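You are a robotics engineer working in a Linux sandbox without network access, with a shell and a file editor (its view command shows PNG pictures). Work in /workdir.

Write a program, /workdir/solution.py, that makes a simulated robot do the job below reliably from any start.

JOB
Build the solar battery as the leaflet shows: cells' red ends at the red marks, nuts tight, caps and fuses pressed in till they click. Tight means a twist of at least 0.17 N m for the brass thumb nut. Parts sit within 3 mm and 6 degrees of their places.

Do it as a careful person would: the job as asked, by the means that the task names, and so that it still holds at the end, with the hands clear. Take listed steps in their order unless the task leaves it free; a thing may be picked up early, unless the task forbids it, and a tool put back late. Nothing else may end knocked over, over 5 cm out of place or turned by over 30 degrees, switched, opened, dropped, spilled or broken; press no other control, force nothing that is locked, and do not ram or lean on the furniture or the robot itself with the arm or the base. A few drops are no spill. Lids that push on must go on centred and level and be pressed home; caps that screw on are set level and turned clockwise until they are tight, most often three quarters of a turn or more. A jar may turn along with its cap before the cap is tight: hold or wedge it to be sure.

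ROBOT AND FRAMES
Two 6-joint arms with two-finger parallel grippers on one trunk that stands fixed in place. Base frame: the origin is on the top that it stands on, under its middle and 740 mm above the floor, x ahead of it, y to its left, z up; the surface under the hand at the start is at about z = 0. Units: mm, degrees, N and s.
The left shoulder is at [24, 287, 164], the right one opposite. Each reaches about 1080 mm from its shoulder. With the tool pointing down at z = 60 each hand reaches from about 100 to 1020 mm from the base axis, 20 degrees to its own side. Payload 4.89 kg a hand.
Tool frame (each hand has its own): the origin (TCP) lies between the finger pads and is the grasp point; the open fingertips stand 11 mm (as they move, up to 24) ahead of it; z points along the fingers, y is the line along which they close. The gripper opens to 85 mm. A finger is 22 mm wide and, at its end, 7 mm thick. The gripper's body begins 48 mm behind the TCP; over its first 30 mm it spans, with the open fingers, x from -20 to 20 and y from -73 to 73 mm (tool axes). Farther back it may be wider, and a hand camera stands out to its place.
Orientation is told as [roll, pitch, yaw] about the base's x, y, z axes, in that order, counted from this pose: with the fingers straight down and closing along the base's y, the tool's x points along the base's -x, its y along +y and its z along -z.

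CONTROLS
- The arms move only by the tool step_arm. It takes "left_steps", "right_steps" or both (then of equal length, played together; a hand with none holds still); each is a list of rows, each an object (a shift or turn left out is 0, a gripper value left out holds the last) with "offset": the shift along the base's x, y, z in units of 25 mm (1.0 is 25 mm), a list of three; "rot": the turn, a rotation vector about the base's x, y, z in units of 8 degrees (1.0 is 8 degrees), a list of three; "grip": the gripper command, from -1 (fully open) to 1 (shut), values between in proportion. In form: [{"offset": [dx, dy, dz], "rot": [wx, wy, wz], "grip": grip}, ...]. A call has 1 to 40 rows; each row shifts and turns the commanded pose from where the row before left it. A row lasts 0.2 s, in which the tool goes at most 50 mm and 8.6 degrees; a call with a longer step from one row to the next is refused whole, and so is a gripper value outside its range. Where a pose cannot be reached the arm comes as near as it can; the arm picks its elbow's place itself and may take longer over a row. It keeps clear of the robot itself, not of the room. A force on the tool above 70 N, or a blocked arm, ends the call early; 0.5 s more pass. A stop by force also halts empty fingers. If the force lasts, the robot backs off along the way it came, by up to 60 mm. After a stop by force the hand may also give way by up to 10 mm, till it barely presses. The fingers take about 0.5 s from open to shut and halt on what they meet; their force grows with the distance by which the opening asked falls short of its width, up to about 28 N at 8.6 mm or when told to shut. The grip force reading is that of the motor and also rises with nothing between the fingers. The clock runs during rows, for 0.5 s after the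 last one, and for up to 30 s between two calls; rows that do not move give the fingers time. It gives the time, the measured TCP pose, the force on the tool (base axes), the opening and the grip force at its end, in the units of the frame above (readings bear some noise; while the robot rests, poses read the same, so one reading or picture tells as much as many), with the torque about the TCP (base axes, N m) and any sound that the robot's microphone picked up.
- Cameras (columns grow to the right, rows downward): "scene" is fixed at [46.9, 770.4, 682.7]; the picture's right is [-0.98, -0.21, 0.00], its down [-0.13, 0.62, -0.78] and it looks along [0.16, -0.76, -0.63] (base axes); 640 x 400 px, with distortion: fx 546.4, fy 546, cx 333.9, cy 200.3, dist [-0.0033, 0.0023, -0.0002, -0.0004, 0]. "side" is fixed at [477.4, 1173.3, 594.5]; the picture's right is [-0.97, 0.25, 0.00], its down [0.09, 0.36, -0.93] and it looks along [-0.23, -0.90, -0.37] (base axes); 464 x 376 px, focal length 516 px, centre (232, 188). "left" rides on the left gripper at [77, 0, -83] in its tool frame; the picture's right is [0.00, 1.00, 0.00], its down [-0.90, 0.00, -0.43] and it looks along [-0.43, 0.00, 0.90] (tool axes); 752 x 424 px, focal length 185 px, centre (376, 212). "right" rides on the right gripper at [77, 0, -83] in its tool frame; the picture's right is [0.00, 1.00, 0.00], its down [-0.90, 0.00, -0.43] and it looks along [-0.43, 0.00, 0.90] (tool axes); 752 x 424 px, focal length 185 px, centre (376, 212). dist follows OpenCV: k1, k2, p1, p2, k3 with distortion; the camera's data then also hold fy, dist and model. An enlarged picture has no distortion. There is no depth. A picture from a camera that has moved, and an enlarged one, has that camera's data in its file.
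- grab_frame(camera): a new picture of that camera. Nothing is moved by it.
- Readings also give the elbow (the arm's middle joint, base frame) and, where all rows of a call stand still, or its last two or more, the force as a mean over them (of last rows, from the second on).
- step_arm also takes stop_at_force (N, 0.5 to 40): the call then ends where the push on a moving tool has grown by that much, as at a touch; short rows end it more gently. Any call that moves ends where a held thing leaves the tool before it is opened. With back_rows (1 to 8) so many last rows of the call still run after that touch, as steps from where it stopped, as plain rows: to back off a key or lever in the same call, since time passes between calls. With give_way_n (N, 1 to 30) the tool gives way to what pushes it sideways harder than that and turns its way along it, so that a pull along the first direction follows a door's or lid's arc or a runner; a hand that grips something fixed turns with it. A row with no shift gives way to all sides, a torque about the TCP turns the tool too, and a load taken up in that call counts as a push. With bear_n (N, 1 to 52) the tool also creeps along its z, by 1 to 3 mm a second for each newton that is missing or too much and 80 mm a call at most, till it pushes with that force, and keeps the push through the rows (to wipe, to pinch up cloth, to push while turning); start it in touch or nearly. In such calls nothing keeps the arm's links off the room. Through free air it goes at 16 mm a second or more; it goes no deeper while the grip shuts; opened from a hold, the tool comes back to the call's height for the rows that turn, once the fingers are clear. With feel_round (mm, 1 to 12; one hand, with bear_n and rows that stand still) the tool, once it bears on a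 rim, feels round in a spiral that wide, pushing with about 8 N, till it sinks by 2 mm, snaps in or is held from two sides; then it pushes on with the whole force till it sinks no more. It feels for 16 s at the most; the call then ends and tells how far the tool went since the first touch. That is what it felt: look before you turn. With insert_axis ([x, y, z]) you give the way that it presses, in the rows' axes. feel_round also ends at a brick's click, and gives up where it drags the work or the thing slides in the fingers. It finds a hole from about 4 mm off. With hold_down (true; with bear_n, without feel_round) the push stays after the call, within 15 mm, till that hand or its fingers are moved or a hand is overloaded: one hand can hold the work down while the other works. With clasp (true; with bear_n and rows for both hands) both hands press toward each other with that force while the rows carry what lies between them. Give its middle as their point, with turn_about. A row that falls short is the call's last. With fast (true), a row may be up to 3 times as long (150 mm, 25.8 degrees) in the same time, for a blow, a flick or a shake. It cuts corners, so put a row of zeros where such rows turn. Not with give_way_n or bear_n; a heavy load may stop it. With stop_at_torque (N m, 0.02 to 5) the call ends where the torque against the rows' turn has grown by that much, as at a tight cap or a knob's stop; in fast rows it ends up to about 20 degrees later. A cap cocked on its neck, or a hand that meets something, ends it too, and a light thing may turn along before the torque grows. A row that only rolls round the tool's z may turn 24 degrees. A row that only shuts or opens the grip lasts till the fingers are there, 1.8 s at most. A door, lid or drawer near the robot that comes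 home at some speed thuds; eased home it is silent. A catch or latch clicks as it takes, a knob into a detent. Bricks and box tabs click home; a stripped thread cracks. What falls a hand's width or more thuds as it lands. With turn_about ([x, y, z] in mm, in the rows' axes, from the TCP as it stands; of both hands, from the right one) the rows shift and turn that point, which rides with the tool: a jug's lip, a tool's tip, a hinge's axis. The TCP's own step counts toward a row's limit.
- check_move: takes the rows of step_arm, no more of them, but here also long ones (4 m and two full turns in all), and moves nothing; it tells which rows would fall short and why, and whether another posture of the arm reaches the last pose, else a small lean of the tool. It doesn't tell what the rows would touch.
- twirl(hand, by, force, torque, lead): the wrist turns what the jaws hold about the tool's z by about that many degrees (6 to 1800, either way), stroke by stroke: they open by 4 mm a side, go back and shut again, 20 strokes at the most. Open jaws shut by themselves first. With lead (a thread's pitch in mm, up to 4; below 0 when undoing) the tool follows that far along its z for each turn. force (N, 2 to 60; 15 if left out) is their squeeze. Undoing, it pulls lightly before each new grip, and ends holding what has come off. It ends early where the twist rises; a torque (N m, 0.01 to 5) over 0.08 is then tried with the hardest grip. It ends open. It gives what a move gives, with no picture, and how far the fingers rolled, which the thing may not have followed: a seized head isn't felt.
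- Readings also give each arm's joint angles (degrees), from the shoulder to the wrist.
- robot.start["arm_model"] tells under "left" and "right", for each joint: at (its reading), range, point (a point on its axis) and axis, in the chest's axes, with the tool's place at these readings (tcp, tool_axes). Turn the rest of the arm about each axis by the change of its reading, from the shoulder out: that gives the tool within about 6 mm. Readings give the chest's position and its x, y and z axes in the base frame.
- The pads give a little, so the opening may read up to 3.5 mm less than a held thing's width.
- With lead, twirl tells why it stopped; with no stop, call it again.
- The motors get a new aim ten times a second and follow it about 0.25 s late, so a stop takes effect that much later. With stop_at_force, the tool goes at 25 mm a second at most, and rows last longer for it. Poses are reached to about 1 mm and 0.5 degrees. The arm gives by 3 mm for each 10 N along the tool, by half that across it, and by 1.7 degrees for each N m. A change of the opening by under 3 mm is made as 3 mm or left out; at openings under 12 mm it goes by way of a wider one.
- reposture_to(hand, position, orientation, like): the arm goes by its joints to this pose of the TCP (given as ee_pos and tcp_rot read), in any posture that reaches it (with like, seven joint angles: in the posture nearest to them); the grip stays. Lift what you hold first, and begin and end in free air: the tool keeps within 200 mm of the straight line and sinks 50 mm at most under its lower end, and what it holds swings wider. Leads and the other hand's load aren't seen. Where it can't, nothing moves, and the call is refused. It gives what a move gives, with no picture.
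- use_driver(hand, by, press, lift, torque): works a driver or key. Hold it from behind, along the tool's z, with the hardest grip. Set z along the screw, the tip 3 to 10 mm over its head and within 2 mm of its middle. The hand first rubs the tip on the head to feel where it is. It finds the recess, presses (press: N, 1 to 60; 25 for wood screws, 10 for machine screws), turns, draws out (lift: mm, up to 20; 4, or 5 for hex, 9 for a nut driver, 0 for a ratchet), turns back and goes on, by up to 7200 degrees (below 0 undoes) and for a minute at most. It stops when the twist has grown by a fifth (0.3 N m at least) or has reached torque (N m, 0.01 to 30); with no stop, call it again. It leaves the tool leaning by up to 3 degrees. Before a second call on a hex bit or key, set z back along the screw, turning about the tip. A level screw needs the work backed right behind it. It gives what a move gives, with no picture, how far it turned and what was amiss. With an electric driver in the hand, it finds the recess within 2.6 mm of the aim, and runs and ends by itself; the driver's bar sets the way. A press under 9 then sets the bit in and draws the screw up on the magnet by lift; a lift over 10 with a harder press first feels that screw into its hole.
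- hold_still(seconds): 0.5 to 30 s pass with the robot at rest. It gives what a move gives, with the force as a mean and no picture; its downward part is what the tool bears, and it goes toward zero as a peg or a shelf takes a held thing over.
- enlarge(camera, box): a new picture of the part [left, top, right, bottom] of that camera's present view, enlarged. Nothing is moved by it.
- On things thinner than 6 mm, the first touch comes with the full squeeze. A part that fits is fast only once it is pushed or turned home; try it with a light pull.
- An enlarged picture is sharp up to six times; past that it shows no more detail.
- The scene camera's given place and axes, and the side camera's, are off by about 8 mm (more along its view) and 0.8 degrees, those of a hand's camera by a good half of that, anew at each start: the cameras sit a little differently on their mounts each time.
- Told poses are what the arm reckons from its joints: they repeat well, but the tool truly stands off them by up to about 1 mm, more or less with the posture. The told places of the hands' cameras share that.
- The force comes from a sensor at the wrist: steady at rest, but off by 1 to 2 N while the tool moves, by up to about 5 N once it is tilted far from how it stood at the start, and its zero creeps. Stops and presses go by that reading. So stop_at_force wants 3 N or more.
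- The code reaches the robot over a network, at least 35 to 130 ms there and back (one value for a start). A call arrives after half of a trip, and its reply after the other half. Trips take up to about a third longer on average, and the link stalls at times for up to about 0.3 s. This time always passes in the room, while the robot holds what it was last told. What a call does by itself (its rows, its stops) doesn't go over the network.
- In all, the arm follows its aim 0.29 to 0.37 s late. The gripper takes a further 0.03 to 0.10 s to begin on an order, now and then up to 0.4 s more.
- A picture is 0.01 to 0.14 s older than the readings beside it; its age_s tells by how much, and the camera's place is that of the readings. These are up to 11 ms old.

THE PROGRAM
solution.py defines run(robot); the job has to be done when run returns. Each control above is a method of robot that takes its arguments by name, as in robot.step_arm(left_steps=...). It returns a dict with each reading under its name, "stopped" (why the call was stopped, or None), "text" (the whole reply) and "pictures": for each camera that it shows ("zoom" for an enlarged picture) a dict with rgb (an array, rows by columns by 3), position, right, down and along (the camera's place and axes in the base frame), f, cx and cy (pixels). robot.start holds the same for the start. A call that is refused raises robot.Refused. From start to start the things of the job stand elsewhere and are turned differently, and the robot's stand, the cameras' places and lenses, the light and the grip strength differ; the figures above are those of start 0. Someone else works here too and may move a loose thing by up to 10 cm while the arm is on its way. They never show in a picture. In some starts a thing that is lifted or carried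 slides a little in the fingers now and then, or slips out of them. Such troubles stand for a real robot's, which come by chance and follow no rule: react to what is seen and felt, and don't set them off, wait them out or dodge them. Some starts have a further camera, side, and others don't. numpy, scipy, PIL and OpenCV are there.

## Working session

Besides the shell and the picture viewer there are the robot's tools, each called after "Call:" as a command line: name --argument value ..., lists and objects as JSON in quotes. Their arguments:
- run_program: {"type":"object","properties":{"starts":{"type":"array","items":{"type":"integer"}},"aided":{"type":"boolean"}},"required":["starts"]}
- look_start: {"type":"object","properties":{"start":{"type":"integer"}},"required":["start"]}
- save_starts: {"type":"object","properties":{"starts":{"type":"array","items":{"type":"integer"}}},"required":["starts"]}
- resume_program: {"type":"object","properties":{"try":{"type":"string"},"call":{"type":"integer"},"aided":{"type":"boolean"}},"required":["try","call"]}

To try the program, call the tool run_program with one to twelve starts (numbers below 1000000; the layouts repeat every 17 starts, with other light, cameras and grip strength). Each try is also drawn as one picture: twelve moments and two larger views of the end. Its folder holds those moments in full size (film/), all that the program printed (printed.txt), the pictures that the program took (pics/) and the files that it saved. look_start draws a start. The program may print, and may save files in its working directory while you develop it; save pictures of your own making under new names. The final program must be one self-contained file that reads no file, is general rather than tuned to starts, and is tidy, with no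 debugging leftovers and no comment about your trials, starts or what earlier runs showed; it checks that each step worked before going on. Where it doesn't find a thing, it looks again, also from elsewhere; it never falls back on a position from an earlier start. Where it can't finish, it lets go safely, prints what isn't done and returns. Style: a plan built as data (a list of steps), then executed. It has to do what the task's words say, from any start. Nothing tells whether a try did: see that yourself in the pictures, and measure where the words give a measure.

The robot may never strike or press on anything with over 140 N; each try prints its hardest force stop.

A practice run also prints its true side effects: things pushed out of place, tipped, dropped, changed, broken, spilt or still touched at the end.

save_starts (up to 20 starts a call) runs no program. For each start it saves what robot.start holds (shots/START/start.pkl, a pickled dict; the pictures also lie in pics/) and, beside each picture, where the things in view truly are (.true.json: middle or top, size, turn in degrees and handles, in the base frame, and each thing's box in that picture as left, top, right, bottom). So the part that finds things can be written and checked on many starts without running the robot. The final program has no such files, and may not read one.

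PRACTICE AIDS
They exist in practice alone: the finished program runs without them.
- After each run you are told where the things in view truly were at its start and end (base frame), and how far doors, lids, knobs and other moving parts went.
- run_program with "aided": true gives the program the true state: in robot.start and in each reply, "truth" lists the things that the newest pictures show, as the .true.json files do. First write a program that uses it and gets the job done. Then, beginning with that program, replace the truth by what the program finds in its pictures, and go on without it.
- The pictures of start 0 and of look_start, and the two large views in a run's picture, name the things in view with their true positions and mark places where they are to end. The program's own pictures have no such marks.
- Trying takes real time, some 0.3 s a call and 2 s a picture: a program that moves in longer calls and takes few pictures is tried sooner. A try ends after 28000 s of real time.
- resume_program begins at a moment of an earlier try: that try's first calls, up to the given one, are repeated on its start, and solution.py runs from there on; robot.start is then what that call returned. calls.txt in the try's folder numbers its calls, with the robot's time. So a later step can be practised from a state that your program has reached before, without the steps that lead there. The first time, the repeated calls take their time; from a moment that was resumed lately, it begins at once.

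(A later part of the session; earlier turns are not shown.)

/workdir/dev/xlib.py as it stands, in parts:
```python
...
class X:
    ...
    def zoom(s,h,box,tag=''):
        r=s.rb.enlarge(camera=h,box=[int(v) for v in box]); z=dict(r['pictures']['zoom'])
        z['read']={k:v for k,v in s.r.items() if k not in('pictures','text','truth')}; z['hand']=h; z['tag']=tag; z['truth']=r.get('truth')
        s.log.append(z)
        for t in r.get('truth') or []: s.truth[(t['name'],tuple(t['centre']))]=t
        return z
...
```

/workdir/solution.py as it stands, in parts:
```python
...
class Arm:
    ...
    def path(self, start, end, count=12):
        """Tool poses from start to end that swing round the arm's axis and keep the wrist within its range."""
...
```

View /workdir/runs/038_start201/film.png

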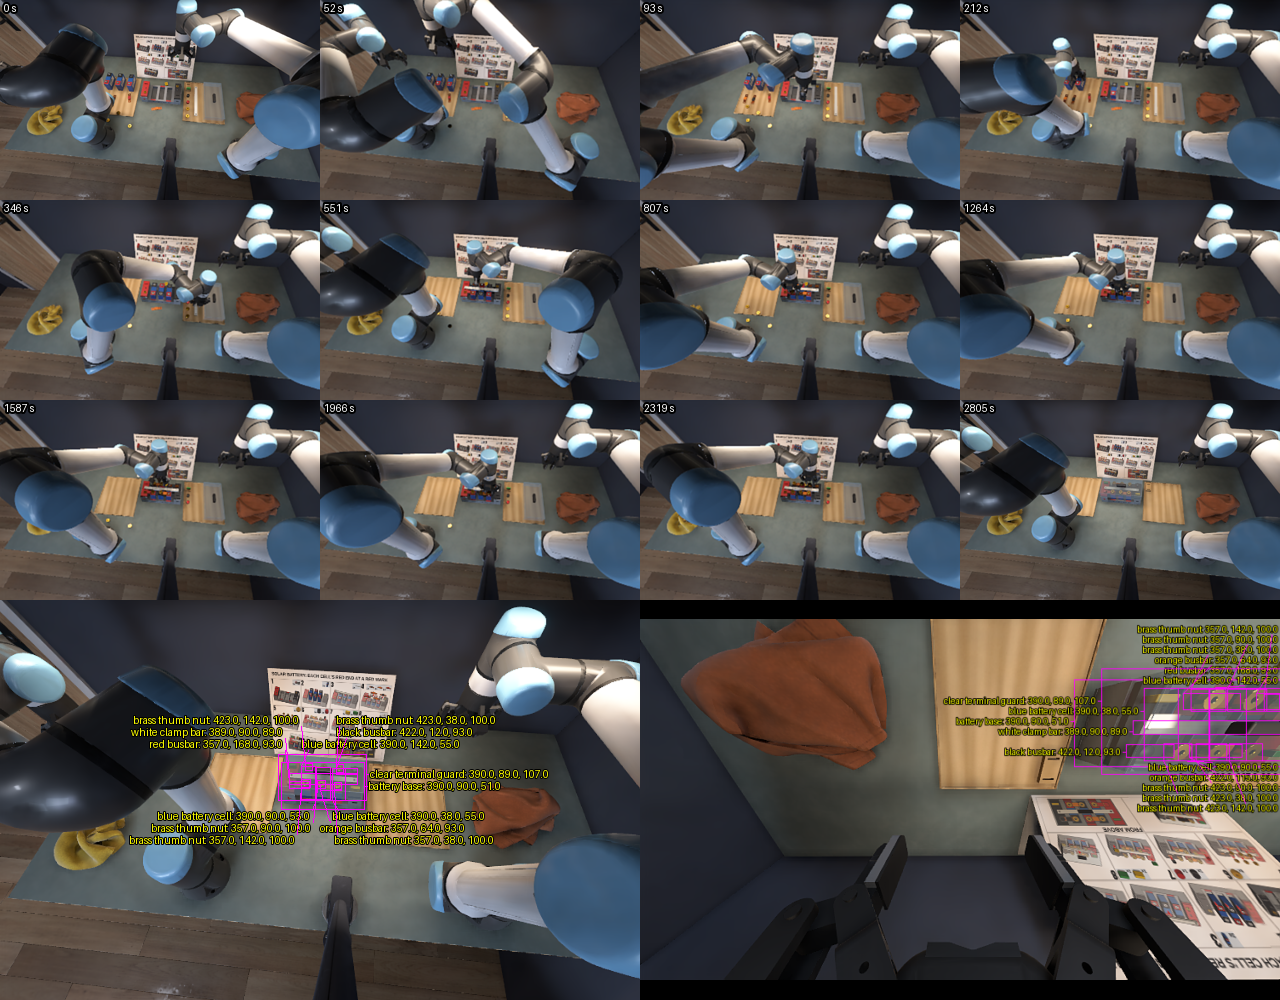

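```bash
cd /workdir; cat > dev/t91.py <<'EOF'
import glob, cv2, numpy as np, sys, os
def sheet(k, out, runs):
    ims=[]
    for d in runs:
        f=sorted(glob.glob(d+'/pics/*zoom.png'), key=lambda p:int(os.path.basename(p).split('_')[0]))[k]
        im=cv2.imread(f); im=np.uint8(255*(im/255.)**0.7); im=cv2.resize(im,(620,350),interpolation=cv2.INTER_AREA)
        cv2.putText(im,d[-3:],(5,22),0,0.8,(0,255,255),2); ims.append(im)
    cv2.imwrite(out,np.vstack([np.hstack(ims[i:i+3]) for i in range(0,len(ims),3)]))
runs=sorted(glob.glob('runs/%s_*'%sys.argv[1]))
sheet(-1,'view/a.png',runs); sheet(-3,'view/b.png',runs)
for d in runs: print(d[-3:], len(glob.glob(d+'/pics/*zoom.png')), open(d+'/calls.txt').read().count('twirl'), end=' | ')
EOF
python3 dev/t91.py 038; tail -5 runs/038_start196/calls.txt; md5sum solution.py runs/038_start207/solution.py
```

```text
196 143 18 | 197 142 18 | 198 162 18 | 199 160 18 | 200 143 18 | 201 186 18 | 202 155 18 | 203 161 18 | 204 149 18 | 205 138 18 | 206 150 18 | 207 158 18 | 731 2316.6 s check_move
732 2319.7 s step_arm
733 2319.7 s enlarge
734 2319.9 s check_move
735 2323.0 s step_arm
02f4644c30b93921b48be17747043a2d  solution.py
02f4644c30b93921b48be17747043a2d  runs/038_start207/solution.py
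```

View /workdir/view/b.png

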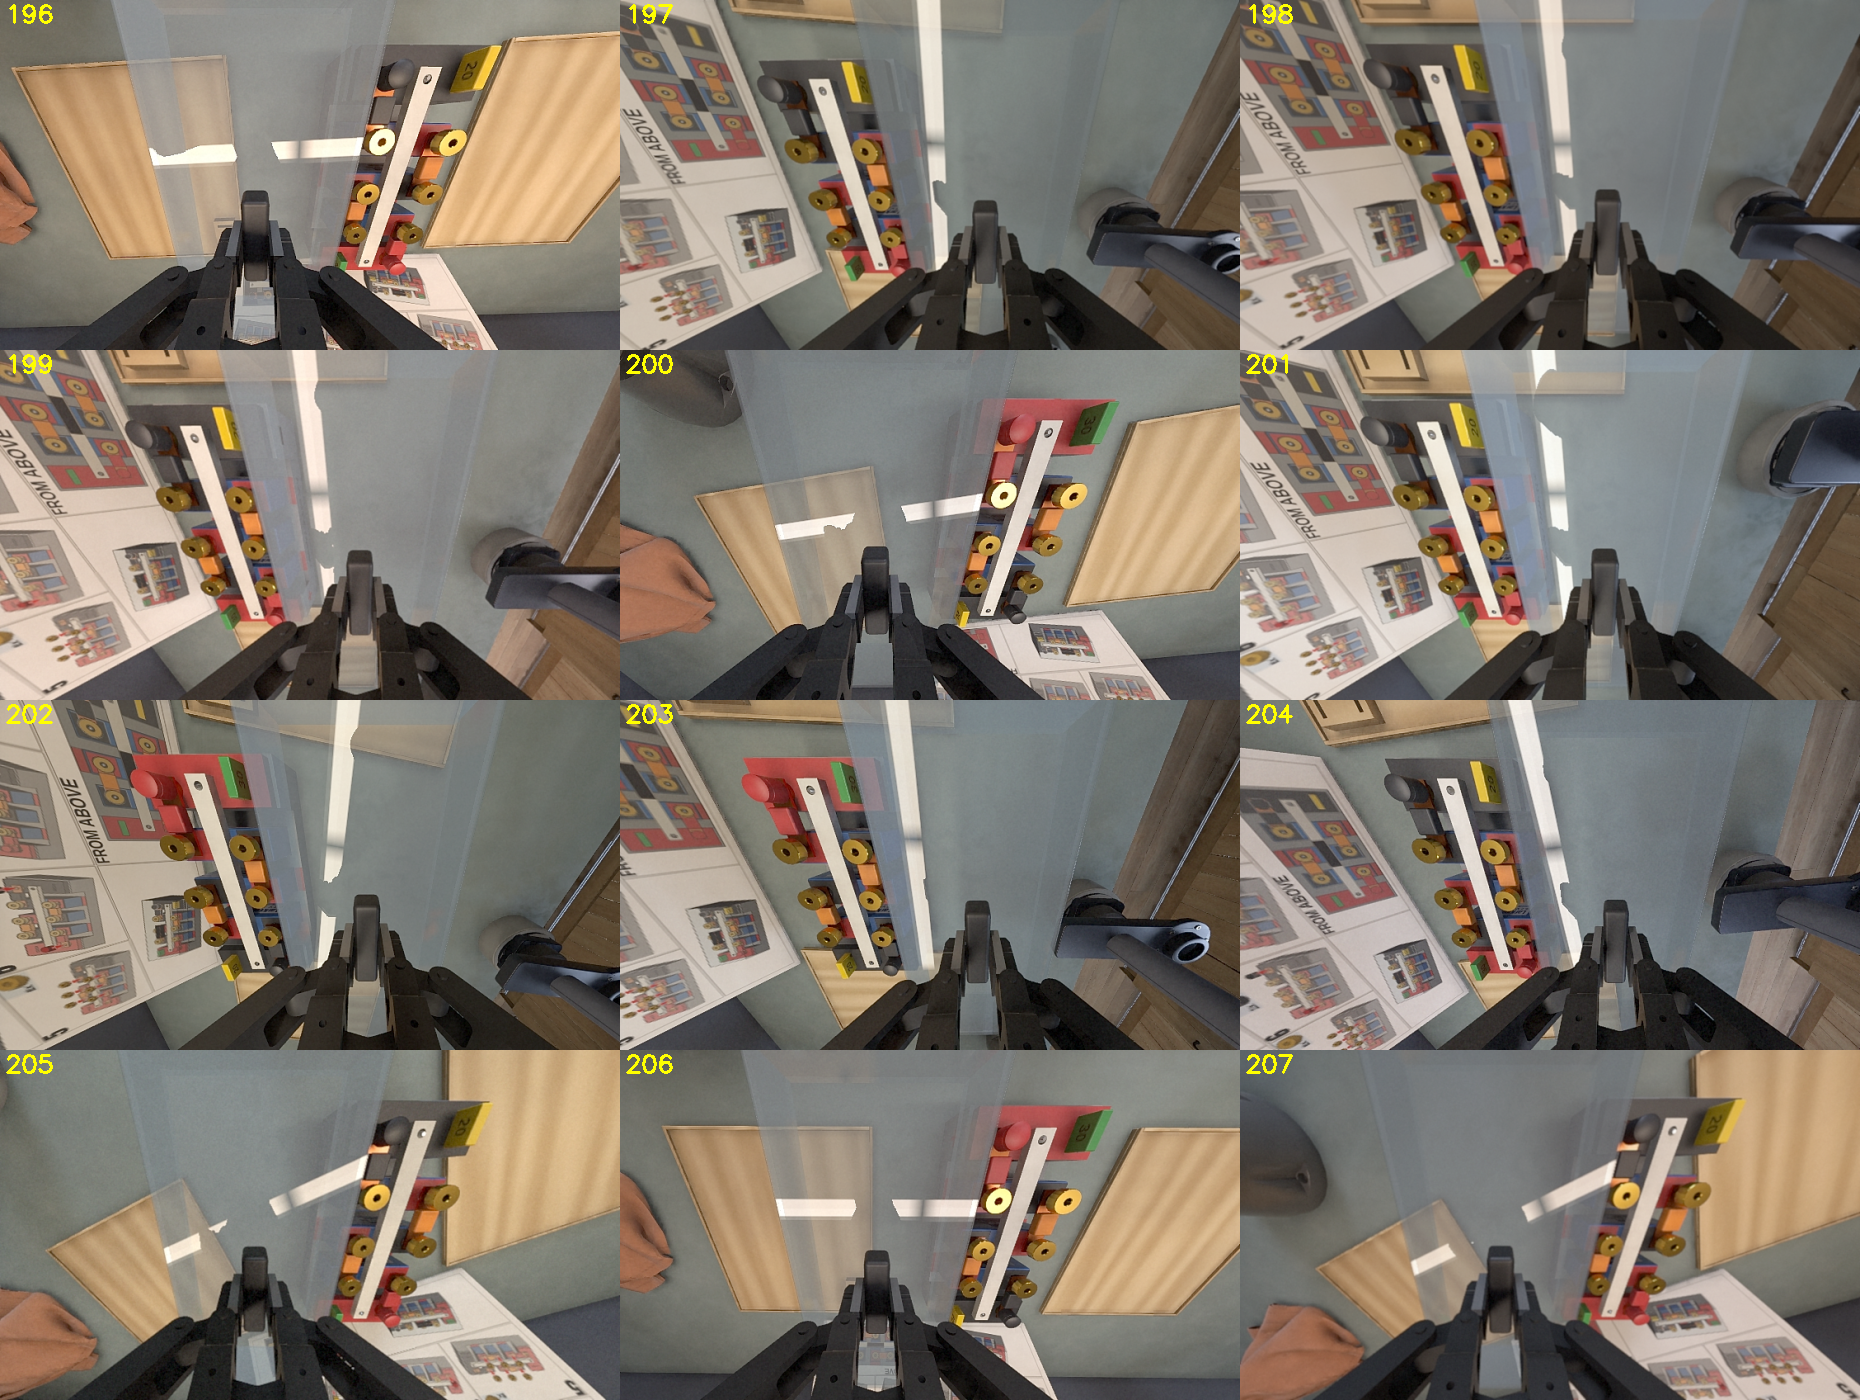

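View /workdir/view/a.png

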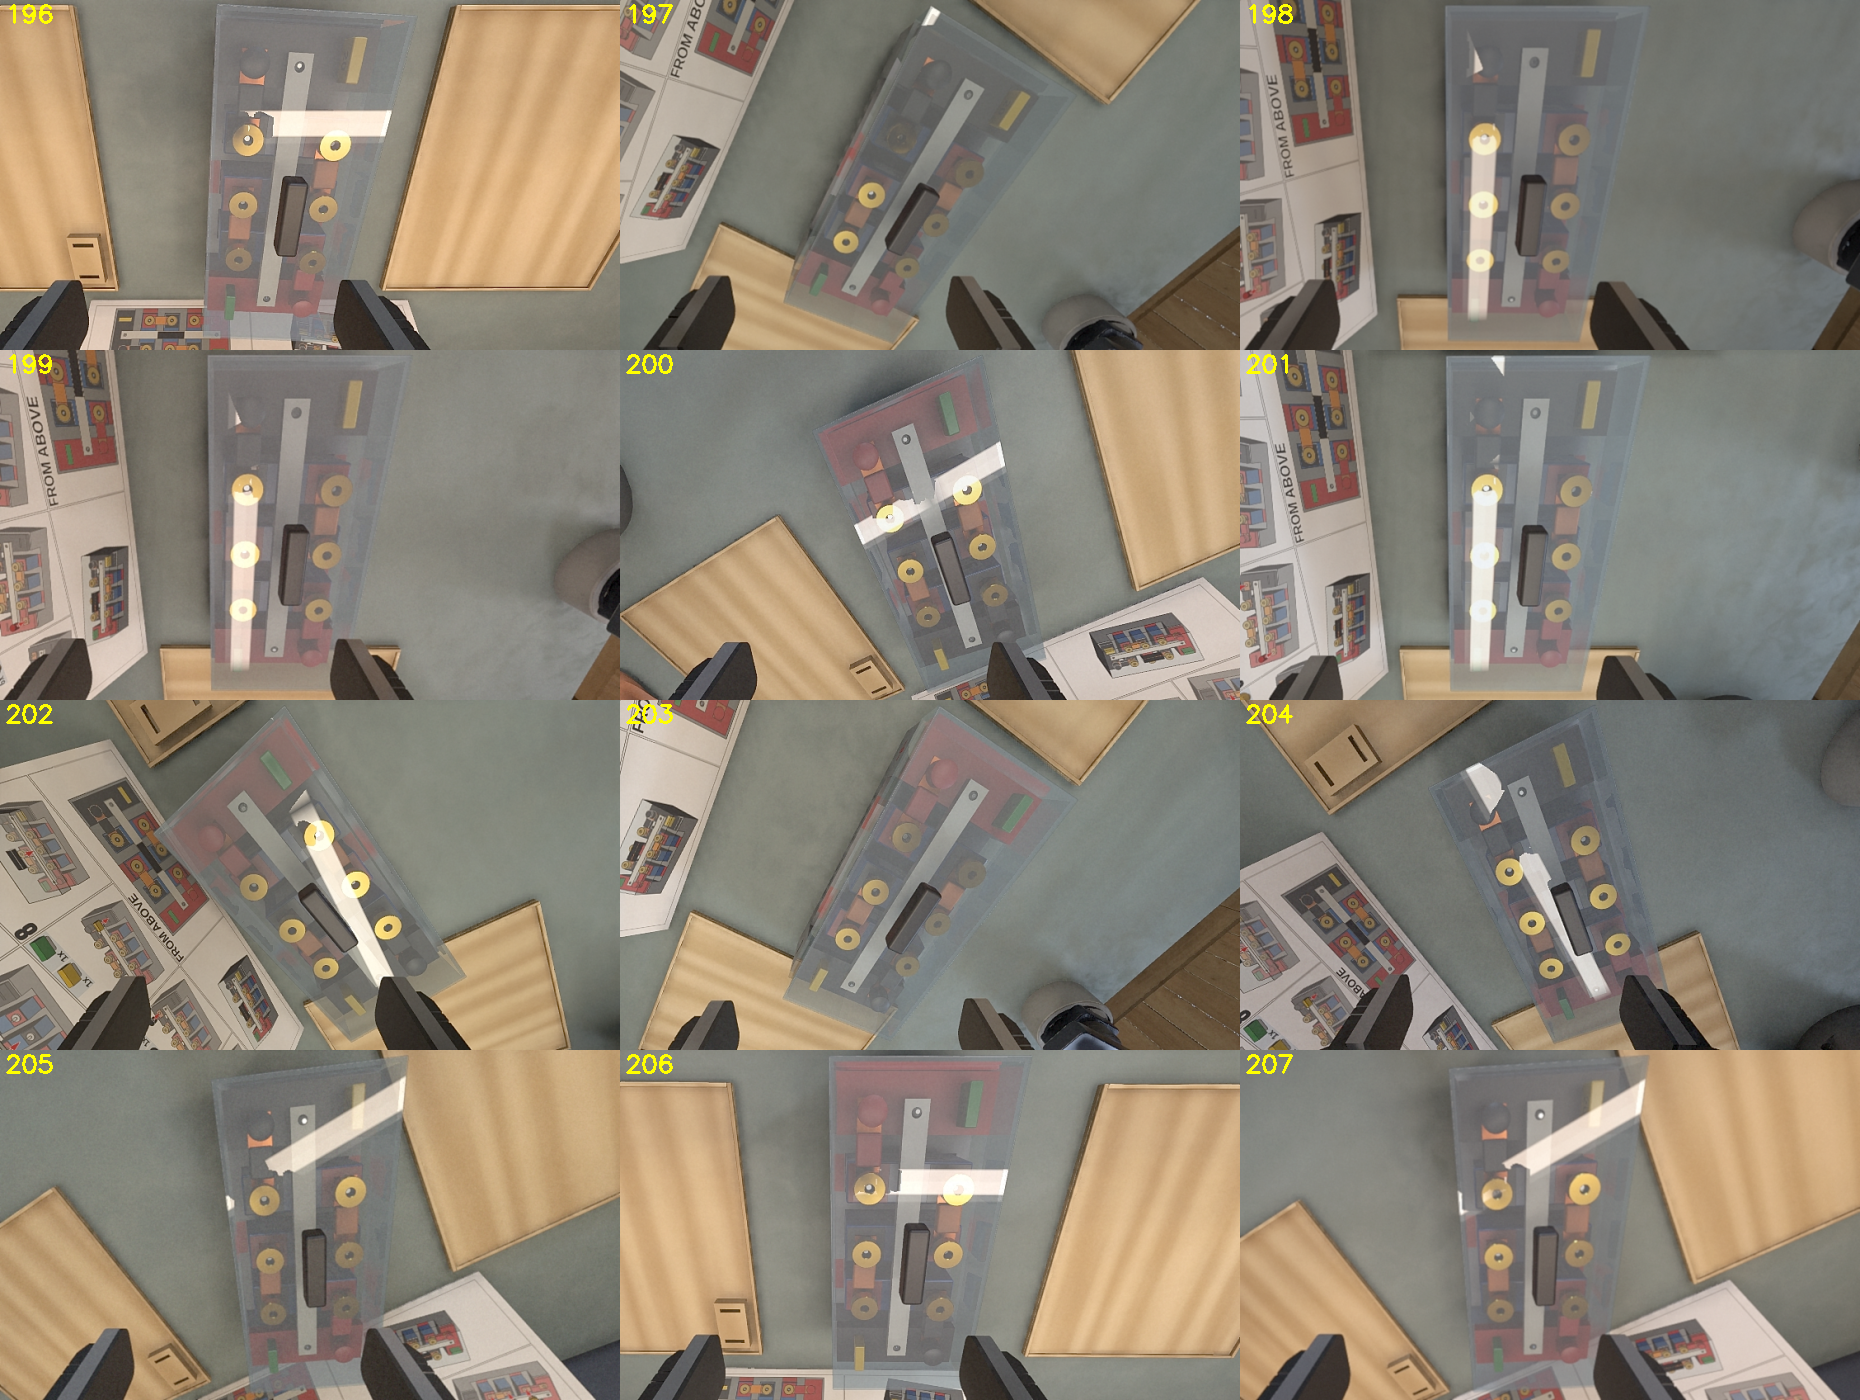

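```bash
cd /workdir; cat > dev/t92.py <<'EOF'
import numpy as np
# base; 3 cells; red, 2 orange, black busbar; bar; guard (x,y,yaw) | 6 nuts (x,y)
R={
196:"362,-49,177 311,-46,177 363,-48,-3 415,-51,177 443,-19,-4 339,-14,-2 386,-82,176 282,-78,-4 363,-48,-3 361,-48,-3|309,-79 361,-81 364,-15 313,-13 413,-84 416,-18",
197:"367,-46,-86 371,-98,-86 367,-46,94 363,5,-86 328,29,-85 336,-74,-85 398,-18,-85 406,-122,-86 367,-47,94 367,-47,94|404,-96 400,-43 338,-101 334,-48 396,8 330,2",
198:"390,-60,-90 390,-112,-90 389,-60,89 390,-8,-91 357,18,-89 357,-86,-89 422,-34,-91 424,-138,-91 390,-60,90 389,-61,90|423,-112 356,-60 357,-112 422,-60 423,-8 357,-7",
199:"390,-60,-90 390,-112,-90 390,-60,89 390,-8,-90 357,18,91 358,-85,-90 424,-34,91 423,-138,-90 390,-59,90 389,-61,90|423,-112 357,-60 423,-60 357,-111 423,-8 357,-8",
200:"311,-83,-9 362,-91,-9 311,-83,171 260,-75,-9 230,-104,-8 331,-120,-9 290,-47,171 394,-62,-9 312,-83,-9 311,-82,-9|367,-58 357,-123 316,-50 306,-116 255,-108 265,-42",
201:"390,90,-90 390,38,-91 390,90,89 390,142,-90 357,168,90 357,64,91 422,115,-90 422,12,-90 389,90,90 390,89,90|423,90 357,38 357,90 423,38 423,142 357,142",
202:"433,-54,100 424,-3,100 433,-54,-80 442,-105,100 480,-124,100 461,-24,-79 406,-86,99 388,17,-80 434,-55,100 433,-55,100|456,2 391,-9 401,-60 410,-111 466,-48 475,-100",
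203:"328,-50,92 325,2,92 327,-50,-88 330,-102,92 364,-127,-87 360,-23,-88 296,-77,-88 292,26,-88 328,-50,92 328,-50,92|293,0 294,-51 360,-49 358,3 363,-101 297,-103",
204:"342,-48,-96 336,-99,-97 342,-48,83 348,4,-96 318,33,-96 306,-69,-96 377,-26,83 367,-129,-96 342,-48,83 342,-48,84|304,-95 375,-52 309,-44 369,-103 381,0 316,7",
205:"373,371,156 326,391,156 374,371,-25 420,349,156 457,369,156 364,412,156 383,330,-26 289,372,-25 372,371,-24 373,371,156|313,361 340,421 359,341 407,319 388,401 434,379",
206:"338,-74,0 390,-75,-1 338,-75,-180 286,-75,0 260,-108,0 363,-108,-1 312,-42,-179 416,-41,0 338,-74,0 337,-74,0|390,-42 389,-108 338,-42 338,-108 286,-108 286,-42",
207:"349,-32,153 303,-9,153 349,-33,-27 396,-55,153 434,-38,-27 357,-73,-26 341,8,-26 264,-27,-26 349,-32,-27 349,-32,-27|288,-39 317,20 411,-26 381,-85 334,-62 364,-3"}
cells=[(-52,0,0),(0,0,180),(52,0,0)]; org=[(-26,33,0),(26,-33,0)]
seats=[cells]*3+[[(-78,-33,0)],org,org,[(78,33,0)],[(0,0,0)],[(0,0,0)]]
nuts=[(x,y,0) for x in(-52,0,52) for y in(-33,33)]
for s,t in R.items():
    a,b=[[np.array(eval(w),float) for w in h.split()] for h in t.split('|')]
    c,n=np.cos(np.radians(a[0][2])),np.sin(np.radians(a[0][2])); M=np.array([[c,n],[-n,c]])
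    D=[];A=[];used=set()
    for i,(p,ss) in enumerate(list(zip(a[1:],seats))+[(q,nuts) for q in b]):
        l=M@(p[:2]-a[0][:2]); k=min(ss,key=lambda z:np.hypot(*(l-z[:2]))); D.append(np.hypot(*(l-k[:2]))); used.add((id(ss),k))
        if len(p)==3:
            m=360 if i<3 else 180; A.append(abs((p[2]-a[0][2]-k[2]+m/2)%m-m/2))
    print(s,'seats',len(used),'max mm %.1f'%max(D),'max deg',max(A))
EOF
python3 dev/t92.py; cat runs/038_*/printed.txt | sed 's/^[^:]*: //' | sort | uniq -c; grep -l slipped runs/038_*/printed.txt | wc -l; grep -l "been moved" runs/038_*/printed.txt | wc -l; grep -n "#" solution.py | cut -c1-130; grep -n "print(" solution.py
```

```text
196 seats 15 max mm 1.8 max deg 1.0
197 seats 15 max mm 1.6 max deg 1.0
198 seats 15 max mm 1.4 max deg 1.0
199 seats 15 max mm 1.4 max deg 1.0
200 seats 15 max mm 1.3 max deg 1.0
201 seats 15 max mm 1.4 max deg 1.0
202 seats 15 max mm 1.4 max deg 1.0
203 seats 15 max mm 1.2 max deg 1.0
204 seats 15 max mm 1.5 max deg 1.0
205 seats 15 max mm 1.7 max deg 2.0
206 seats 15 max mm 1.4 max deg 1.0
207 seats 15 max mm 1.2 max deg 1.0
     12 The battery is built.
      1 the left hand can't get there
      1 the orange busbar has been moved
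      1 the orange busbar has been moved, and maybe its tray
      1 the red busbar has been moved
      1 the red busbar has been moved, and maybe its tray
      1 the red cap has been moved, and maybe its tray
      1 the thumb nut doesn't go in
      1 the thumb nut has been moved
     11 what was held has slipped out
4
4
27:# ---------------------------------------------------------------- geometry
79:# ---------------------------------------------------------------- the parts
258:# ---------------------------------------------------------------- the plan
295:# ---------------------------------------------------------------- arms
511:# ---------------------------------------------------------------- seeing
513:# For each colour, one or two ranges of hue, saturation and brightness (its logarithm, against the table's).
1149:# ---------------------------------------------------------------- room to move
1318:# ---------------------------------------------------------------- choosing grips
1603:# ---------------------------------------------------------------- finding a part that lies askew
1712:# ---------------------------------------------------------------- knowing where things are
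1949:# ---------------------------------------------------------------- doing the job
1974:                print(f"{step.label}: {trouble}")
2294:    print("Not done: " + ", ".join(step.label for step in remaining) if remaining else "The battery is built.")
```

Call:
run_program --starts '[208,209,210,211,212]'

```text
start 208: the program ran to its end; ended at 2723 s after 902 calls; force stops 0; side effects: none; picture: runs/039_start208/film.png
truly, at the start (base frame, mm): battery base middle [428.0, -39.0, 51.0], turned 87.0 degrees; blue battery cell middle [450.0, 325.0, 52.0], turned -90.0 degrees; blue battery cell middle [450.0, 245.0, 52.0], turned -90.0 degrees; blue battery cell middle [450.0, 165.0, 52.0], turned -90.0 degrees; red busbar middle [325.0, 215.0, 11.0], turned 0.0 degrees; orange busbar middle [325.0, 335.0, 11.0], turned 0.0 degrees; orange busbar middle [332.0, 166.0, 11.0], turned -31.0 degrees; black busbar middle [325.0, 275.0, 11.0], turned 0.0 degrees; white clamp bar middle [365.0, -315.0, 11.0], turned 0.0 degrees; clear terminal guard middle [365.0, -425.0, 41.0], turned 0.0 degrees; brass thumb nut middle [92.0, 315.0, 9.0], turned 130.0 degrees; brass thumb nut middle [147.0, 286.0, 9.0], turned 164.0 degrees; brass thumb nut middle [89.0, 171.0, 9.0], turned -37.0 degrees; brass thumb nut middle [202.0, 125.0, 10.0], turned -69.0 degrees; brass thumb nut middle [240.0, -260.0, 15.0], turned 90.0 degrees; brass thumb nut middle [292.0, -260.0, 15.0], turned 90.0 degrees
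truly, at the end (base frame, mm): battery base middle [428.0, -39.0, 51.0], turned 87.0 degrees; blue battery cell middle [431.0, 12.0, 55.0], turned 87.0 degrees; blue battery cell middle [427.0, -39.0, 55.0], turned -93.0 degrees; blue battery cell middle [426.0, -91.0, 55.0], turned 87.0 degrees; red busbar middle [457.0, -118.0, 93.0], turned -92.0 degrees; orange busbar middle [463.0, -16.0, 93.0], turned -95.0 degrees; orange busbar middle [394.0, -64.0, 93.0], turned -92.0 degrees; black busbar middle [399.0, 41.0, 93.0], turned -92.0 degrees; white clamp bar middle [428.0, -39.0, 89.0], turned 87.0 degrees; clear terminal guard middle [428.0, -39.0, 107.0], turned 87.0 degrees; brass thumb nut middle [398.0, 14.0, 100.0], turned 84.0 degrees; brass thumb nut middle [394.0, -38.0, 100.0], turned -11.0 degrees; brass thumb nut middle [464.0, 11.0, 100.0], turned -72.0 degrees; brass thumb nut middle [393.0, -89.0, 100.0], turned 48.0 degrees; brass thumb nut middle [458.0, -93.0, 100.0], turned 170.0 degrees; brass thumb nut middle [460.0, -41.0, 100.0], turned -14.0 degrees
clamp bar: the clamp bar has been moved
clamp bar: the clamp bar has been moved, and maybe its tray
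The battery is built.

start 209: the program ran to its end; ended at 2736 s after 897 calls; force stops 0; side effects: none; picture: runs/039_start209/film.png
truly, at the start (base frame, mm): battery base middle [399.0, 55.0, 51.0], turned -91.0 degrees; blue battery cell middle [427.0, 433.0, 52.0], turned 87.0 degrees; blue battery cell middle [450.0, 345.0, 52.0], turned -90.0 degrees; blue battery cell middle [450.0, 265.0, 52.0], turned -90.0 degrees; red busbar middle [354.0, 259.0, 11.0], turned -135.0 degrees; orange busbar middle [325.0, 435.0, 11.0], turned 0.0 degrees; orange busbar middle [284.0, 139.0, 5.0], turned -142.0 degrees; black busbar middle [325.0, 375.0, 11.0], turned 0.0 degrees; white clamp bar middle [365.0, -215.0, 11.0], turned 0.0 degrees; clear terminal guard middle [365.0, -325.0, 41.0], turned 0.0 degrees; brass thumb nut middle [188.0, 457.0, 11.0], turned 74.0 degrees; brass thumb nut middle [259.0, 393.0, 15.0], turned 146.0 degrees; brass thumb nut middle [139.0, 240.0, 9.0], turned 16.0 degrees; brass thumb nut middle [182.0, 193.0, 9.0], turned -173.0 degrees; brass thumb nut middle [163.0, -128.0, 9.0], turned 67.0 degrees; brass thumb nut middle [292.0, -160.0, 15.0], turned 90.0 degrees
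truly, at the end (base frame, mm): battery base middle [399.0, 55.0, 51.0], turned -91.0 degrees; blue battery cell middle [399.0, 3.0, 55.0], turned -91.0 degrees; blue battery cell middle [400.0, 55.0, 55.0], turned 89.0 degrees; blue battery cell middle [400.0, 106.0, 55.0], turned -91.0 degrees; red busbar middle [367.0, 133.0, 93.0], turned -91.0 degrees; orange busbar middle [367.0, 30.0, 93.0], turned -91.0 degrees; orange busbar middle [433.0, 81.0, 93.0], turned -91.0 degrees; black busbar middle [432.0, -23.0, 93.0], turned -91.0 degrees; white clamp bar middle [399.0, 55.0, 89.0], turned 89.0 degrees; clear terminal guard middle [400.0, 54.0, 107.0], turned 90.0 degrees; brass thumb nut middle [432.0, 2.0, 100.0], turned 107.0 degrees; brass thumb nut middle [366.0, 3.0, 100.0], turned 107.0 degrees; brass thumb nut middle [433.0, 54.0, 100.0], turned -115.0 degrees; brass thumb nut middle [433.0, 106.0, 100.0], turned -160.0 degrees; brass thumb nut middle [367.0, 56.0, 100.0], turned 18.0 degrees; brass thumb nut middle [367.0, 107.0, 100.0], turned -26.0 degrees
guard: the guard is not where it was
The battery is built.

start 210: the program ran to its end; ended at 2487 s after 801 calls; force stops 0; side effects: none; picture: runs/039_start210/film.png
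truly, at the start (base frame, mm): battery base middle [306.0, -71.0, 51.0], turned -152.0 degrees; blue battery cell middle [470.0, 327.0, 51.0], turned -40.0 degrees; blue battery cell middle [450.0, 245.0, 52.0], turned -90.0 degrees; blue battery cell middle [450.0, 165.0, 52.0], turned -90.0 degrees; red busbar middle [447.0, 89.0, 5.0], turned -171.0 degrees; orange busbar middle [325.0, 335.0, 11.0], turned 0.0 degrees; orange busbar middle [279.0, 162.0, 11.0], turned 37.0 degrees; black busbar middle [325.0, 275.0, 11.0], turned 0.0 degrees; white clamp bar middle [365.0, -315.0, 11.0], turned 0.0 degrees; clear terminal guard middle [365.0, -425.0, 41.0], turned 0.0 degrees; brass thumb nut middle [232.0, 389.0, 10.0], turned -108.0 degrees; brass thumb nut middle [256.0, 298.0, 15.0], turned 37.0 degrees; brass thumb nut middle [246.0, 227.0, 15.0], turned 7.0 degrees; brass thumb nut middle [175.0, 210.0, 9.0], turned 132.0 degrees; brass thumb nut middle [173.0, -231.0, 9.0], turned 174.0 degrees; brass thumb nut middle [305.0, -255.0, 15.0], turned -99.0 degrees
truly, at the end (base frame, mm): battery base middle [306.0, -71.0, 51.0], turned -152.0 degrees; blue battery cell middle [260.0, -95.0, 55.0], turned -153.0 degrees; blue battery cell middle [306.0, -71.0, 55.0], turned 27.0 degrees; blue battery cell middle [351.0, -47.0, 55.0], turned -152.0 degrees; red busbar middle [359.0, -6.0, 93.0], turned -151.0 degrees; orange busbar middle [268.0, -53.0, 93.0], turned 29.0 degrees; orange busbar middle [343.0, -88.0, 93.0], turned 27.0 degrees; black busbar middle [252.0, -137.0, 93.0], turned 28.0 degrees; white clamp bar middle [305.0, -71.0, 89.0], turned 28.0 degrees; clear terminal guard middle [305.0, -72.0, 107.0], turned 28.0 degrees; brass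 thumb nut middle [275.0, -125.0, 100.0], turned 19.0 degrees; brass thumb nut middle [245.0, -66.0, 100.0], turned 78.0 degrees; brass thumb nut middle [291.0, -42.0, 100.0], turned -40.0 degrees; brass thumb nut middle [321.0, -100.0, 99.0], turned -162.0 degrees; brass thumb nut middle [367.0, -77.0, 100.0], turned 86.0 degrees; brass thumb nut middle [336.0, -18.0, 100.0], turned 15.0 degrees
second orange busbar: the orange busbar has been moved
second orange busbar: the orange busbar has been moved, and maybe its tray
The battery is built.

start 211: the program ran to its end; ended at 2621 s after 789 calls; force stops 0; side effects: none; picture: runs/039_start211/film.png
truly, at the start (base frame, mm): battery base middle [394.0, 256.0, 51.0], turned -91.0 degrees; blue battery cell middle [432.0, 616.0, 52.0], turned -86.0 degrees; blue battery cell middle [450.0, 545.0, 52.0], turned -90.0 degrees; blue battery cell middle [450.0, 465.0, 52.0], turned -90.0 degrees; red busbar middle [325.0, 515.0, 11.0], turned 0.0 degrees; orange busbar middle [325.0, 635.0, 11.0], turned 0.0 degrees; orange busbar middle [276.0, 335.0, 5.0], turned -143.0 degrees; black busbar middle [325.0, 575.0, 11.0], turned 0.0 degrees; white clamp bar middle [365.0, -15.0, 11.0], turned 0.0 degrees; clear terminal guard middle [365.0, -125.0, 41.0], turned 0.0 degrees; brass thumb nut middle [67.0, 605.0, 9.0], turned -108.0 degrees; brass thumb nut middle [159.0, 621.0, 9.0], turned 60.0 degrees; brass thumb nut middle [261.0, 530.0, 15.0], turned -64.0 degrees; brass thumb nut middle [190.0, 415.0, 11.0], turned 122.0 degrees; brass thumb nut middle [240.0, 40.0, 15.0], turned 90.0 degrees; brass thumb nut middle [292.0, 40.0, 15.0], turned 90.0 degrees
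truly, at the end (base frame, mm): battery base middle [394.0, 256.0, 51.0], turned -91.0 degrees; blue battery cell middle [392.0, 204.0, 55.0], turned -92.0 degrees; blue battery cell middle [393.0, 256.0, 55.0], turned 89.0 degrees; blue battery cell middle [395.0, 307.0, 55.0], turned -91.0 degrees; red busbar middle [362.0, 334.0, 93.0], turned -91.0 degrees; orange busbar middle [360.0, 232.0, 93.0], turned 89.0 degrees; orange busbar middle [426.0, 281.0, 93.0], turned -91.0 degrees; black busbar middle [425.0, 177.0, 93.0], turned 89.0 degrees; white clamp bar middle [394.0, 257.0, 89.0], turned 89.0 degrees; clear terminal guard middle [394.0, 256.0, 107.0], turned -91.0 degrees; brass thumb nut middle [359.0, 205.0, 100.0], turned 32.0 degrees; brass thumb nut middle [426.0, 256.0, 99.0], turned 30.0 degrees; brass thumb nut middle [361.0, 257.0, 100.0], turned -51.0 degrees; brass thumb nut middle [425.0, 203.0, 100.0], turned -152.0 degrees; brass thumb nut middle [428.0, 307.0, 100.0], turned 135.0 degrees; brass thumb nut middle [362.0, 308.0, 100.0], turned 128.0 degrees
nut 6: what was held has slipped out
The battery is built.

start 212: the program ran to its end; ended at 2408 s after 755 calls; force stops 0; side effects: none; picture: runs/039_start212/film.png
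truly, at the start (base frame, mm): battery base middle [343.0, -84.0, 51.0], turned 171.0 degrees; blue battery cell middle [426.0, 407.0, 46.0], turned 98.0 degrees; blue battery cell middle [450.0, 245.0, 52.0], turned -90.0 degrees; blue battery cell middle [423.0, 143.0, 52.0], turned 95.0 degrees; red busbar middle [314.0, 216.0, 11.0], turned -125.0 degrees; orange busbar middle [325.0, 335.0, 11.0], turned 0.0 degrees; orange busbar middle [325.0, 155.0, 11.0], turned 0.0 degrees; black busbar middle [325.0, 275.0, 11.0], turned 0.0 degrees; white clamp bar middle [403.0, -320.0, 11.0], turned -174.0 degrees; clear terminal guard middle [365.0, -425.0, 41.0], turned 0.0 degrees; brass thumb nut middle [113.0, 301.0, 9.0], turned 80.0 degrees; brass thumb nut middle [240.0, 275.0, 15.0], turned 90.0 degrees; brass thumb nut middle [240.0, 215.0, 15.0], turned 90.0 degrees; brass thumb nut middle [194.0, 130.0, 9.0], turned 144.0 degrees; brass thumb nut middle [240.0, -260.0, 15.0], turned 90.0 degrees; brass thumb nut middle [292.0, -260.0, 15.0], turned 90.0 degrees
truly, at the end (base frame, mm): battery base middle [343.0, -84.0, 51.0], turned 171.0 degrees; blue battery cell middle [343.0, -84.0, 55.0], turned -9.0 degrees; blue battery cell middle [394.0, -91.0, 55.0], turned 171.0 degrees; blue battery cell middle [291.0, -76.0, 55.0], turned 171.0 degrees; red busbar middle [425.0, -63.0, 93.0], turned 171.0 degrees; orange busbar middle [322.0, -47.0, 93.0], turned -9.0 degrees; orange busbar middle [364.0, -121.0, 93.0], turned 171.0 degrees; black busbar middle [261.0, -105.0, 93.0], turned -8.0 degrees; white clamp bar middle [343.0, -84.0, 89.0], turned 171.0 degrees; clear terminal guard middle [343.0, -83.0, 107.0], turned -9.0 degrees; brass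 thumb nut middle [286.0, -109.0, 100.0], turned 116.0 degrees; brass thumb nut middle [297.0, -44.0, 100.0], turned 132.0 degrees; brass thumb nut middle [338.0, -117.0, 99.0], turned -2.0 degrees; brass thumb nut middle [348.0, -52.0, 100.0], turned 102.0 degrees; brass thumb nut middle [389.0, -124.0, 100.0], turned 115.0 degrees; brass thumb nut middle [399.0, -59.0, 100.0], turned -11.0 degrees
The battery is built.
```

```bash
cd /workdir; python3 - <<'EOF'
s=open('dev/t92.py').read()
a,b=s.index('R={'),s.index('cells=[')
exec(s[:a]+'''R={
208:"428,-39,87 431,12,87 427,-39,-93 426,-91,87 457,-118,-92 463,-16,-95 394,-64,-92 399,41,-92 428,-39,87 428,-39,87|398,14 394,-38 464,11 393,-89 458,-93 460,-41",
209:"399,55,-91 399,3,-91 400,55,89 400,106,-91 367,133,-91 367,30,-91 433,81,-91 432,-23,-91 399,55,89 400,54,90|432,2 366,3 433,54 433,106 367,56 367,107",
210:"306,-71,-152 260,-95,-153 306,-71,27 351,-47,-152 359,-6,-151 268,-53,29 343,-88,27 252,-137,28 305,-71,28 305,-72,28|275,-125 245,-66 291,-42 321,-100 367,-77 336,-18",
211:"394,256,-91 392,204,-92 393,256,89 395,307,-91 362,334,-91 360,232,89 426,281,-91 425,177,89 394,257,89 394,256,-91|359,205 426,256 361,257 425,203 428,307 362,308",
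212:"343,-84,171 343,-84,-9 394,-91,171 291,-76,171 425,-63,171 322,-47,-9 364,-121,171 261,-105,-8 343,-84,171 343,-83,-9|286,-109 297,-44 338,-117 348,-52 389,-124 399,-59"}
'''+s[b:])
import glob, cv2, os
ims=[]
for d in sorted(glob.glob('runs/039_*')):
    fs=sorted(glob.glob(d+'/pics/*zoom.png'), key=lambda p:int(os.path.basename(p).split('_')[0])); row=[]
    for k in (-3,-1):
        im=cv2.imread(fs[k]); im=cv2.resize(np.uint8(255*(im/255.)**0.7),(560,316),interpolation=cv2.INTER_AREA); cv2.putText(im,d[-3:],(5,22),0,0.8,(0,255,255),2); row.append(im)
    ims.append(np.hstack(row))
cv2.imwrite('view/c.png',np.vstack(ims))
EOF
md5sum solution.py runs/039_start212/solution.py; cat runs/03[89]_*/printed.txt | grep -c slipped; grep -l slipped runs/03[89]_*/printed.txt | wc -l; grep -l -E "been moved|not where" runs/03[89]_*/printed.txt | wc -l
```

```text
208 seats 15 max mm 1.4 max deg 2.0
209 seats 15 max mm 1.5 max deg 1.0
210 seats 15 max mm 1.5 max deg 1.0
211 seats 15 max mm 1.5 max deg 1.0
212 seats 15 max mm 1.2 max deg 1.0
02f4644c30b93921b48be17747043a2d  solution.py
02f4644c30b93921b48be17747043a2d  runs/039_start212/solution.py
12
5
7
```

View /workdir/view/c.png

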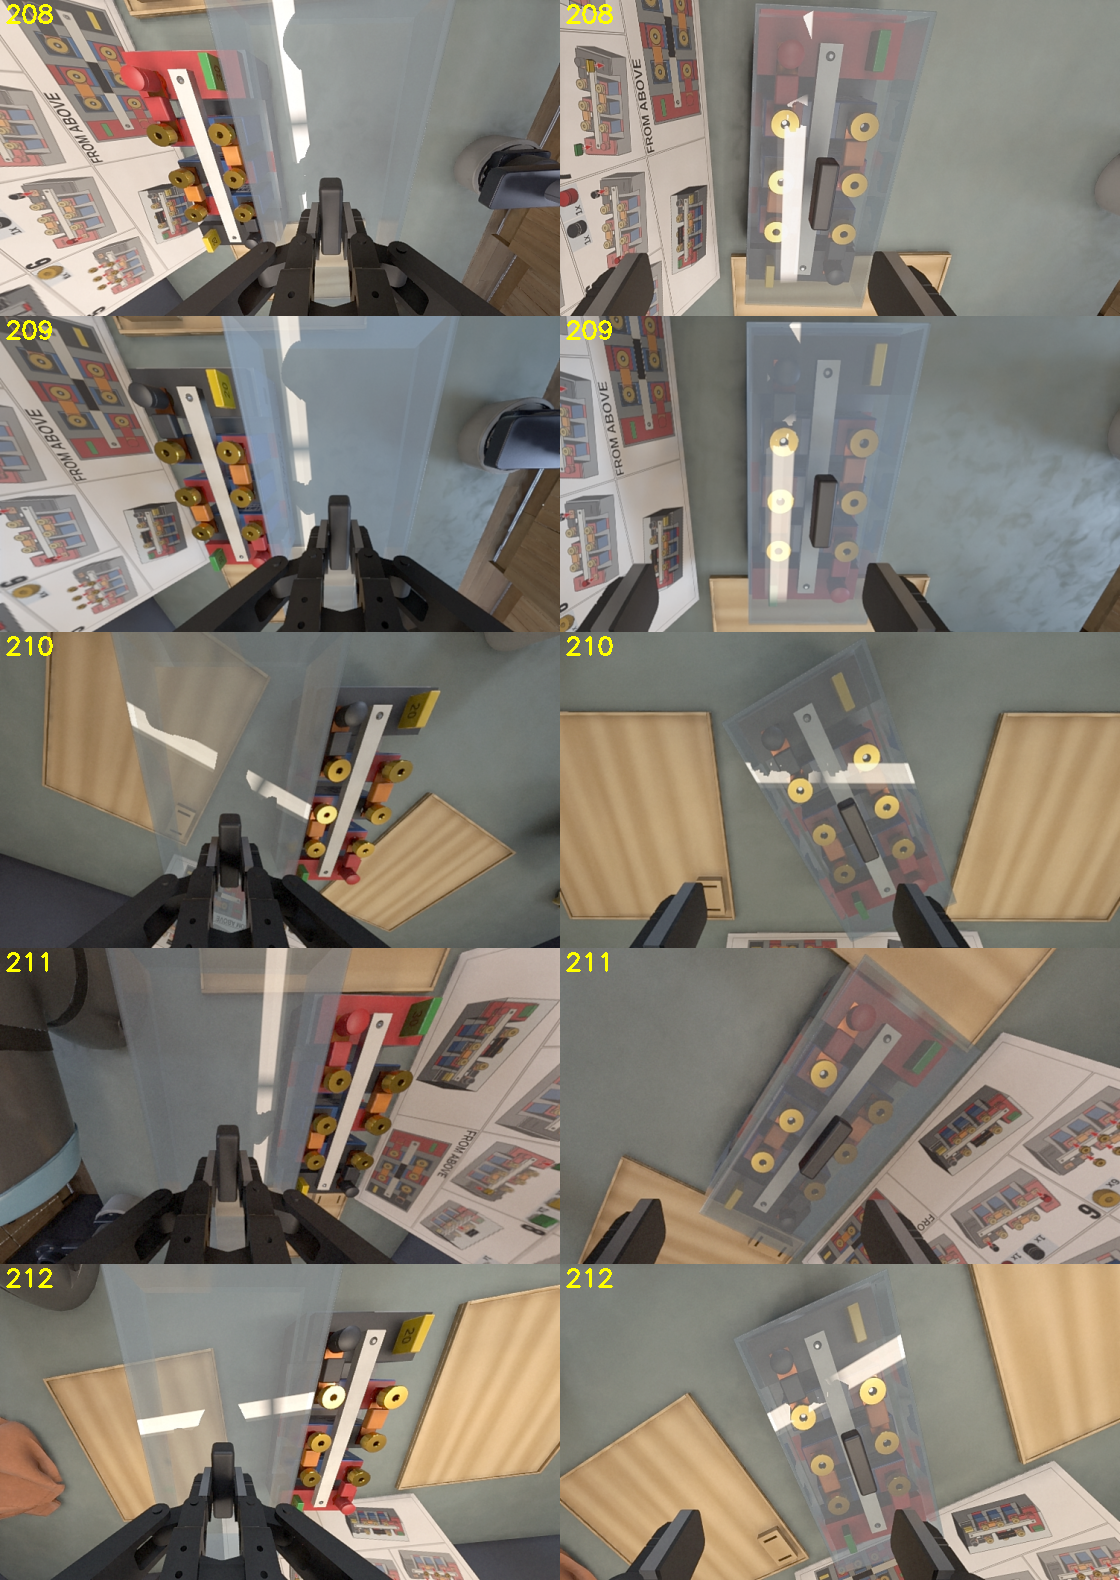

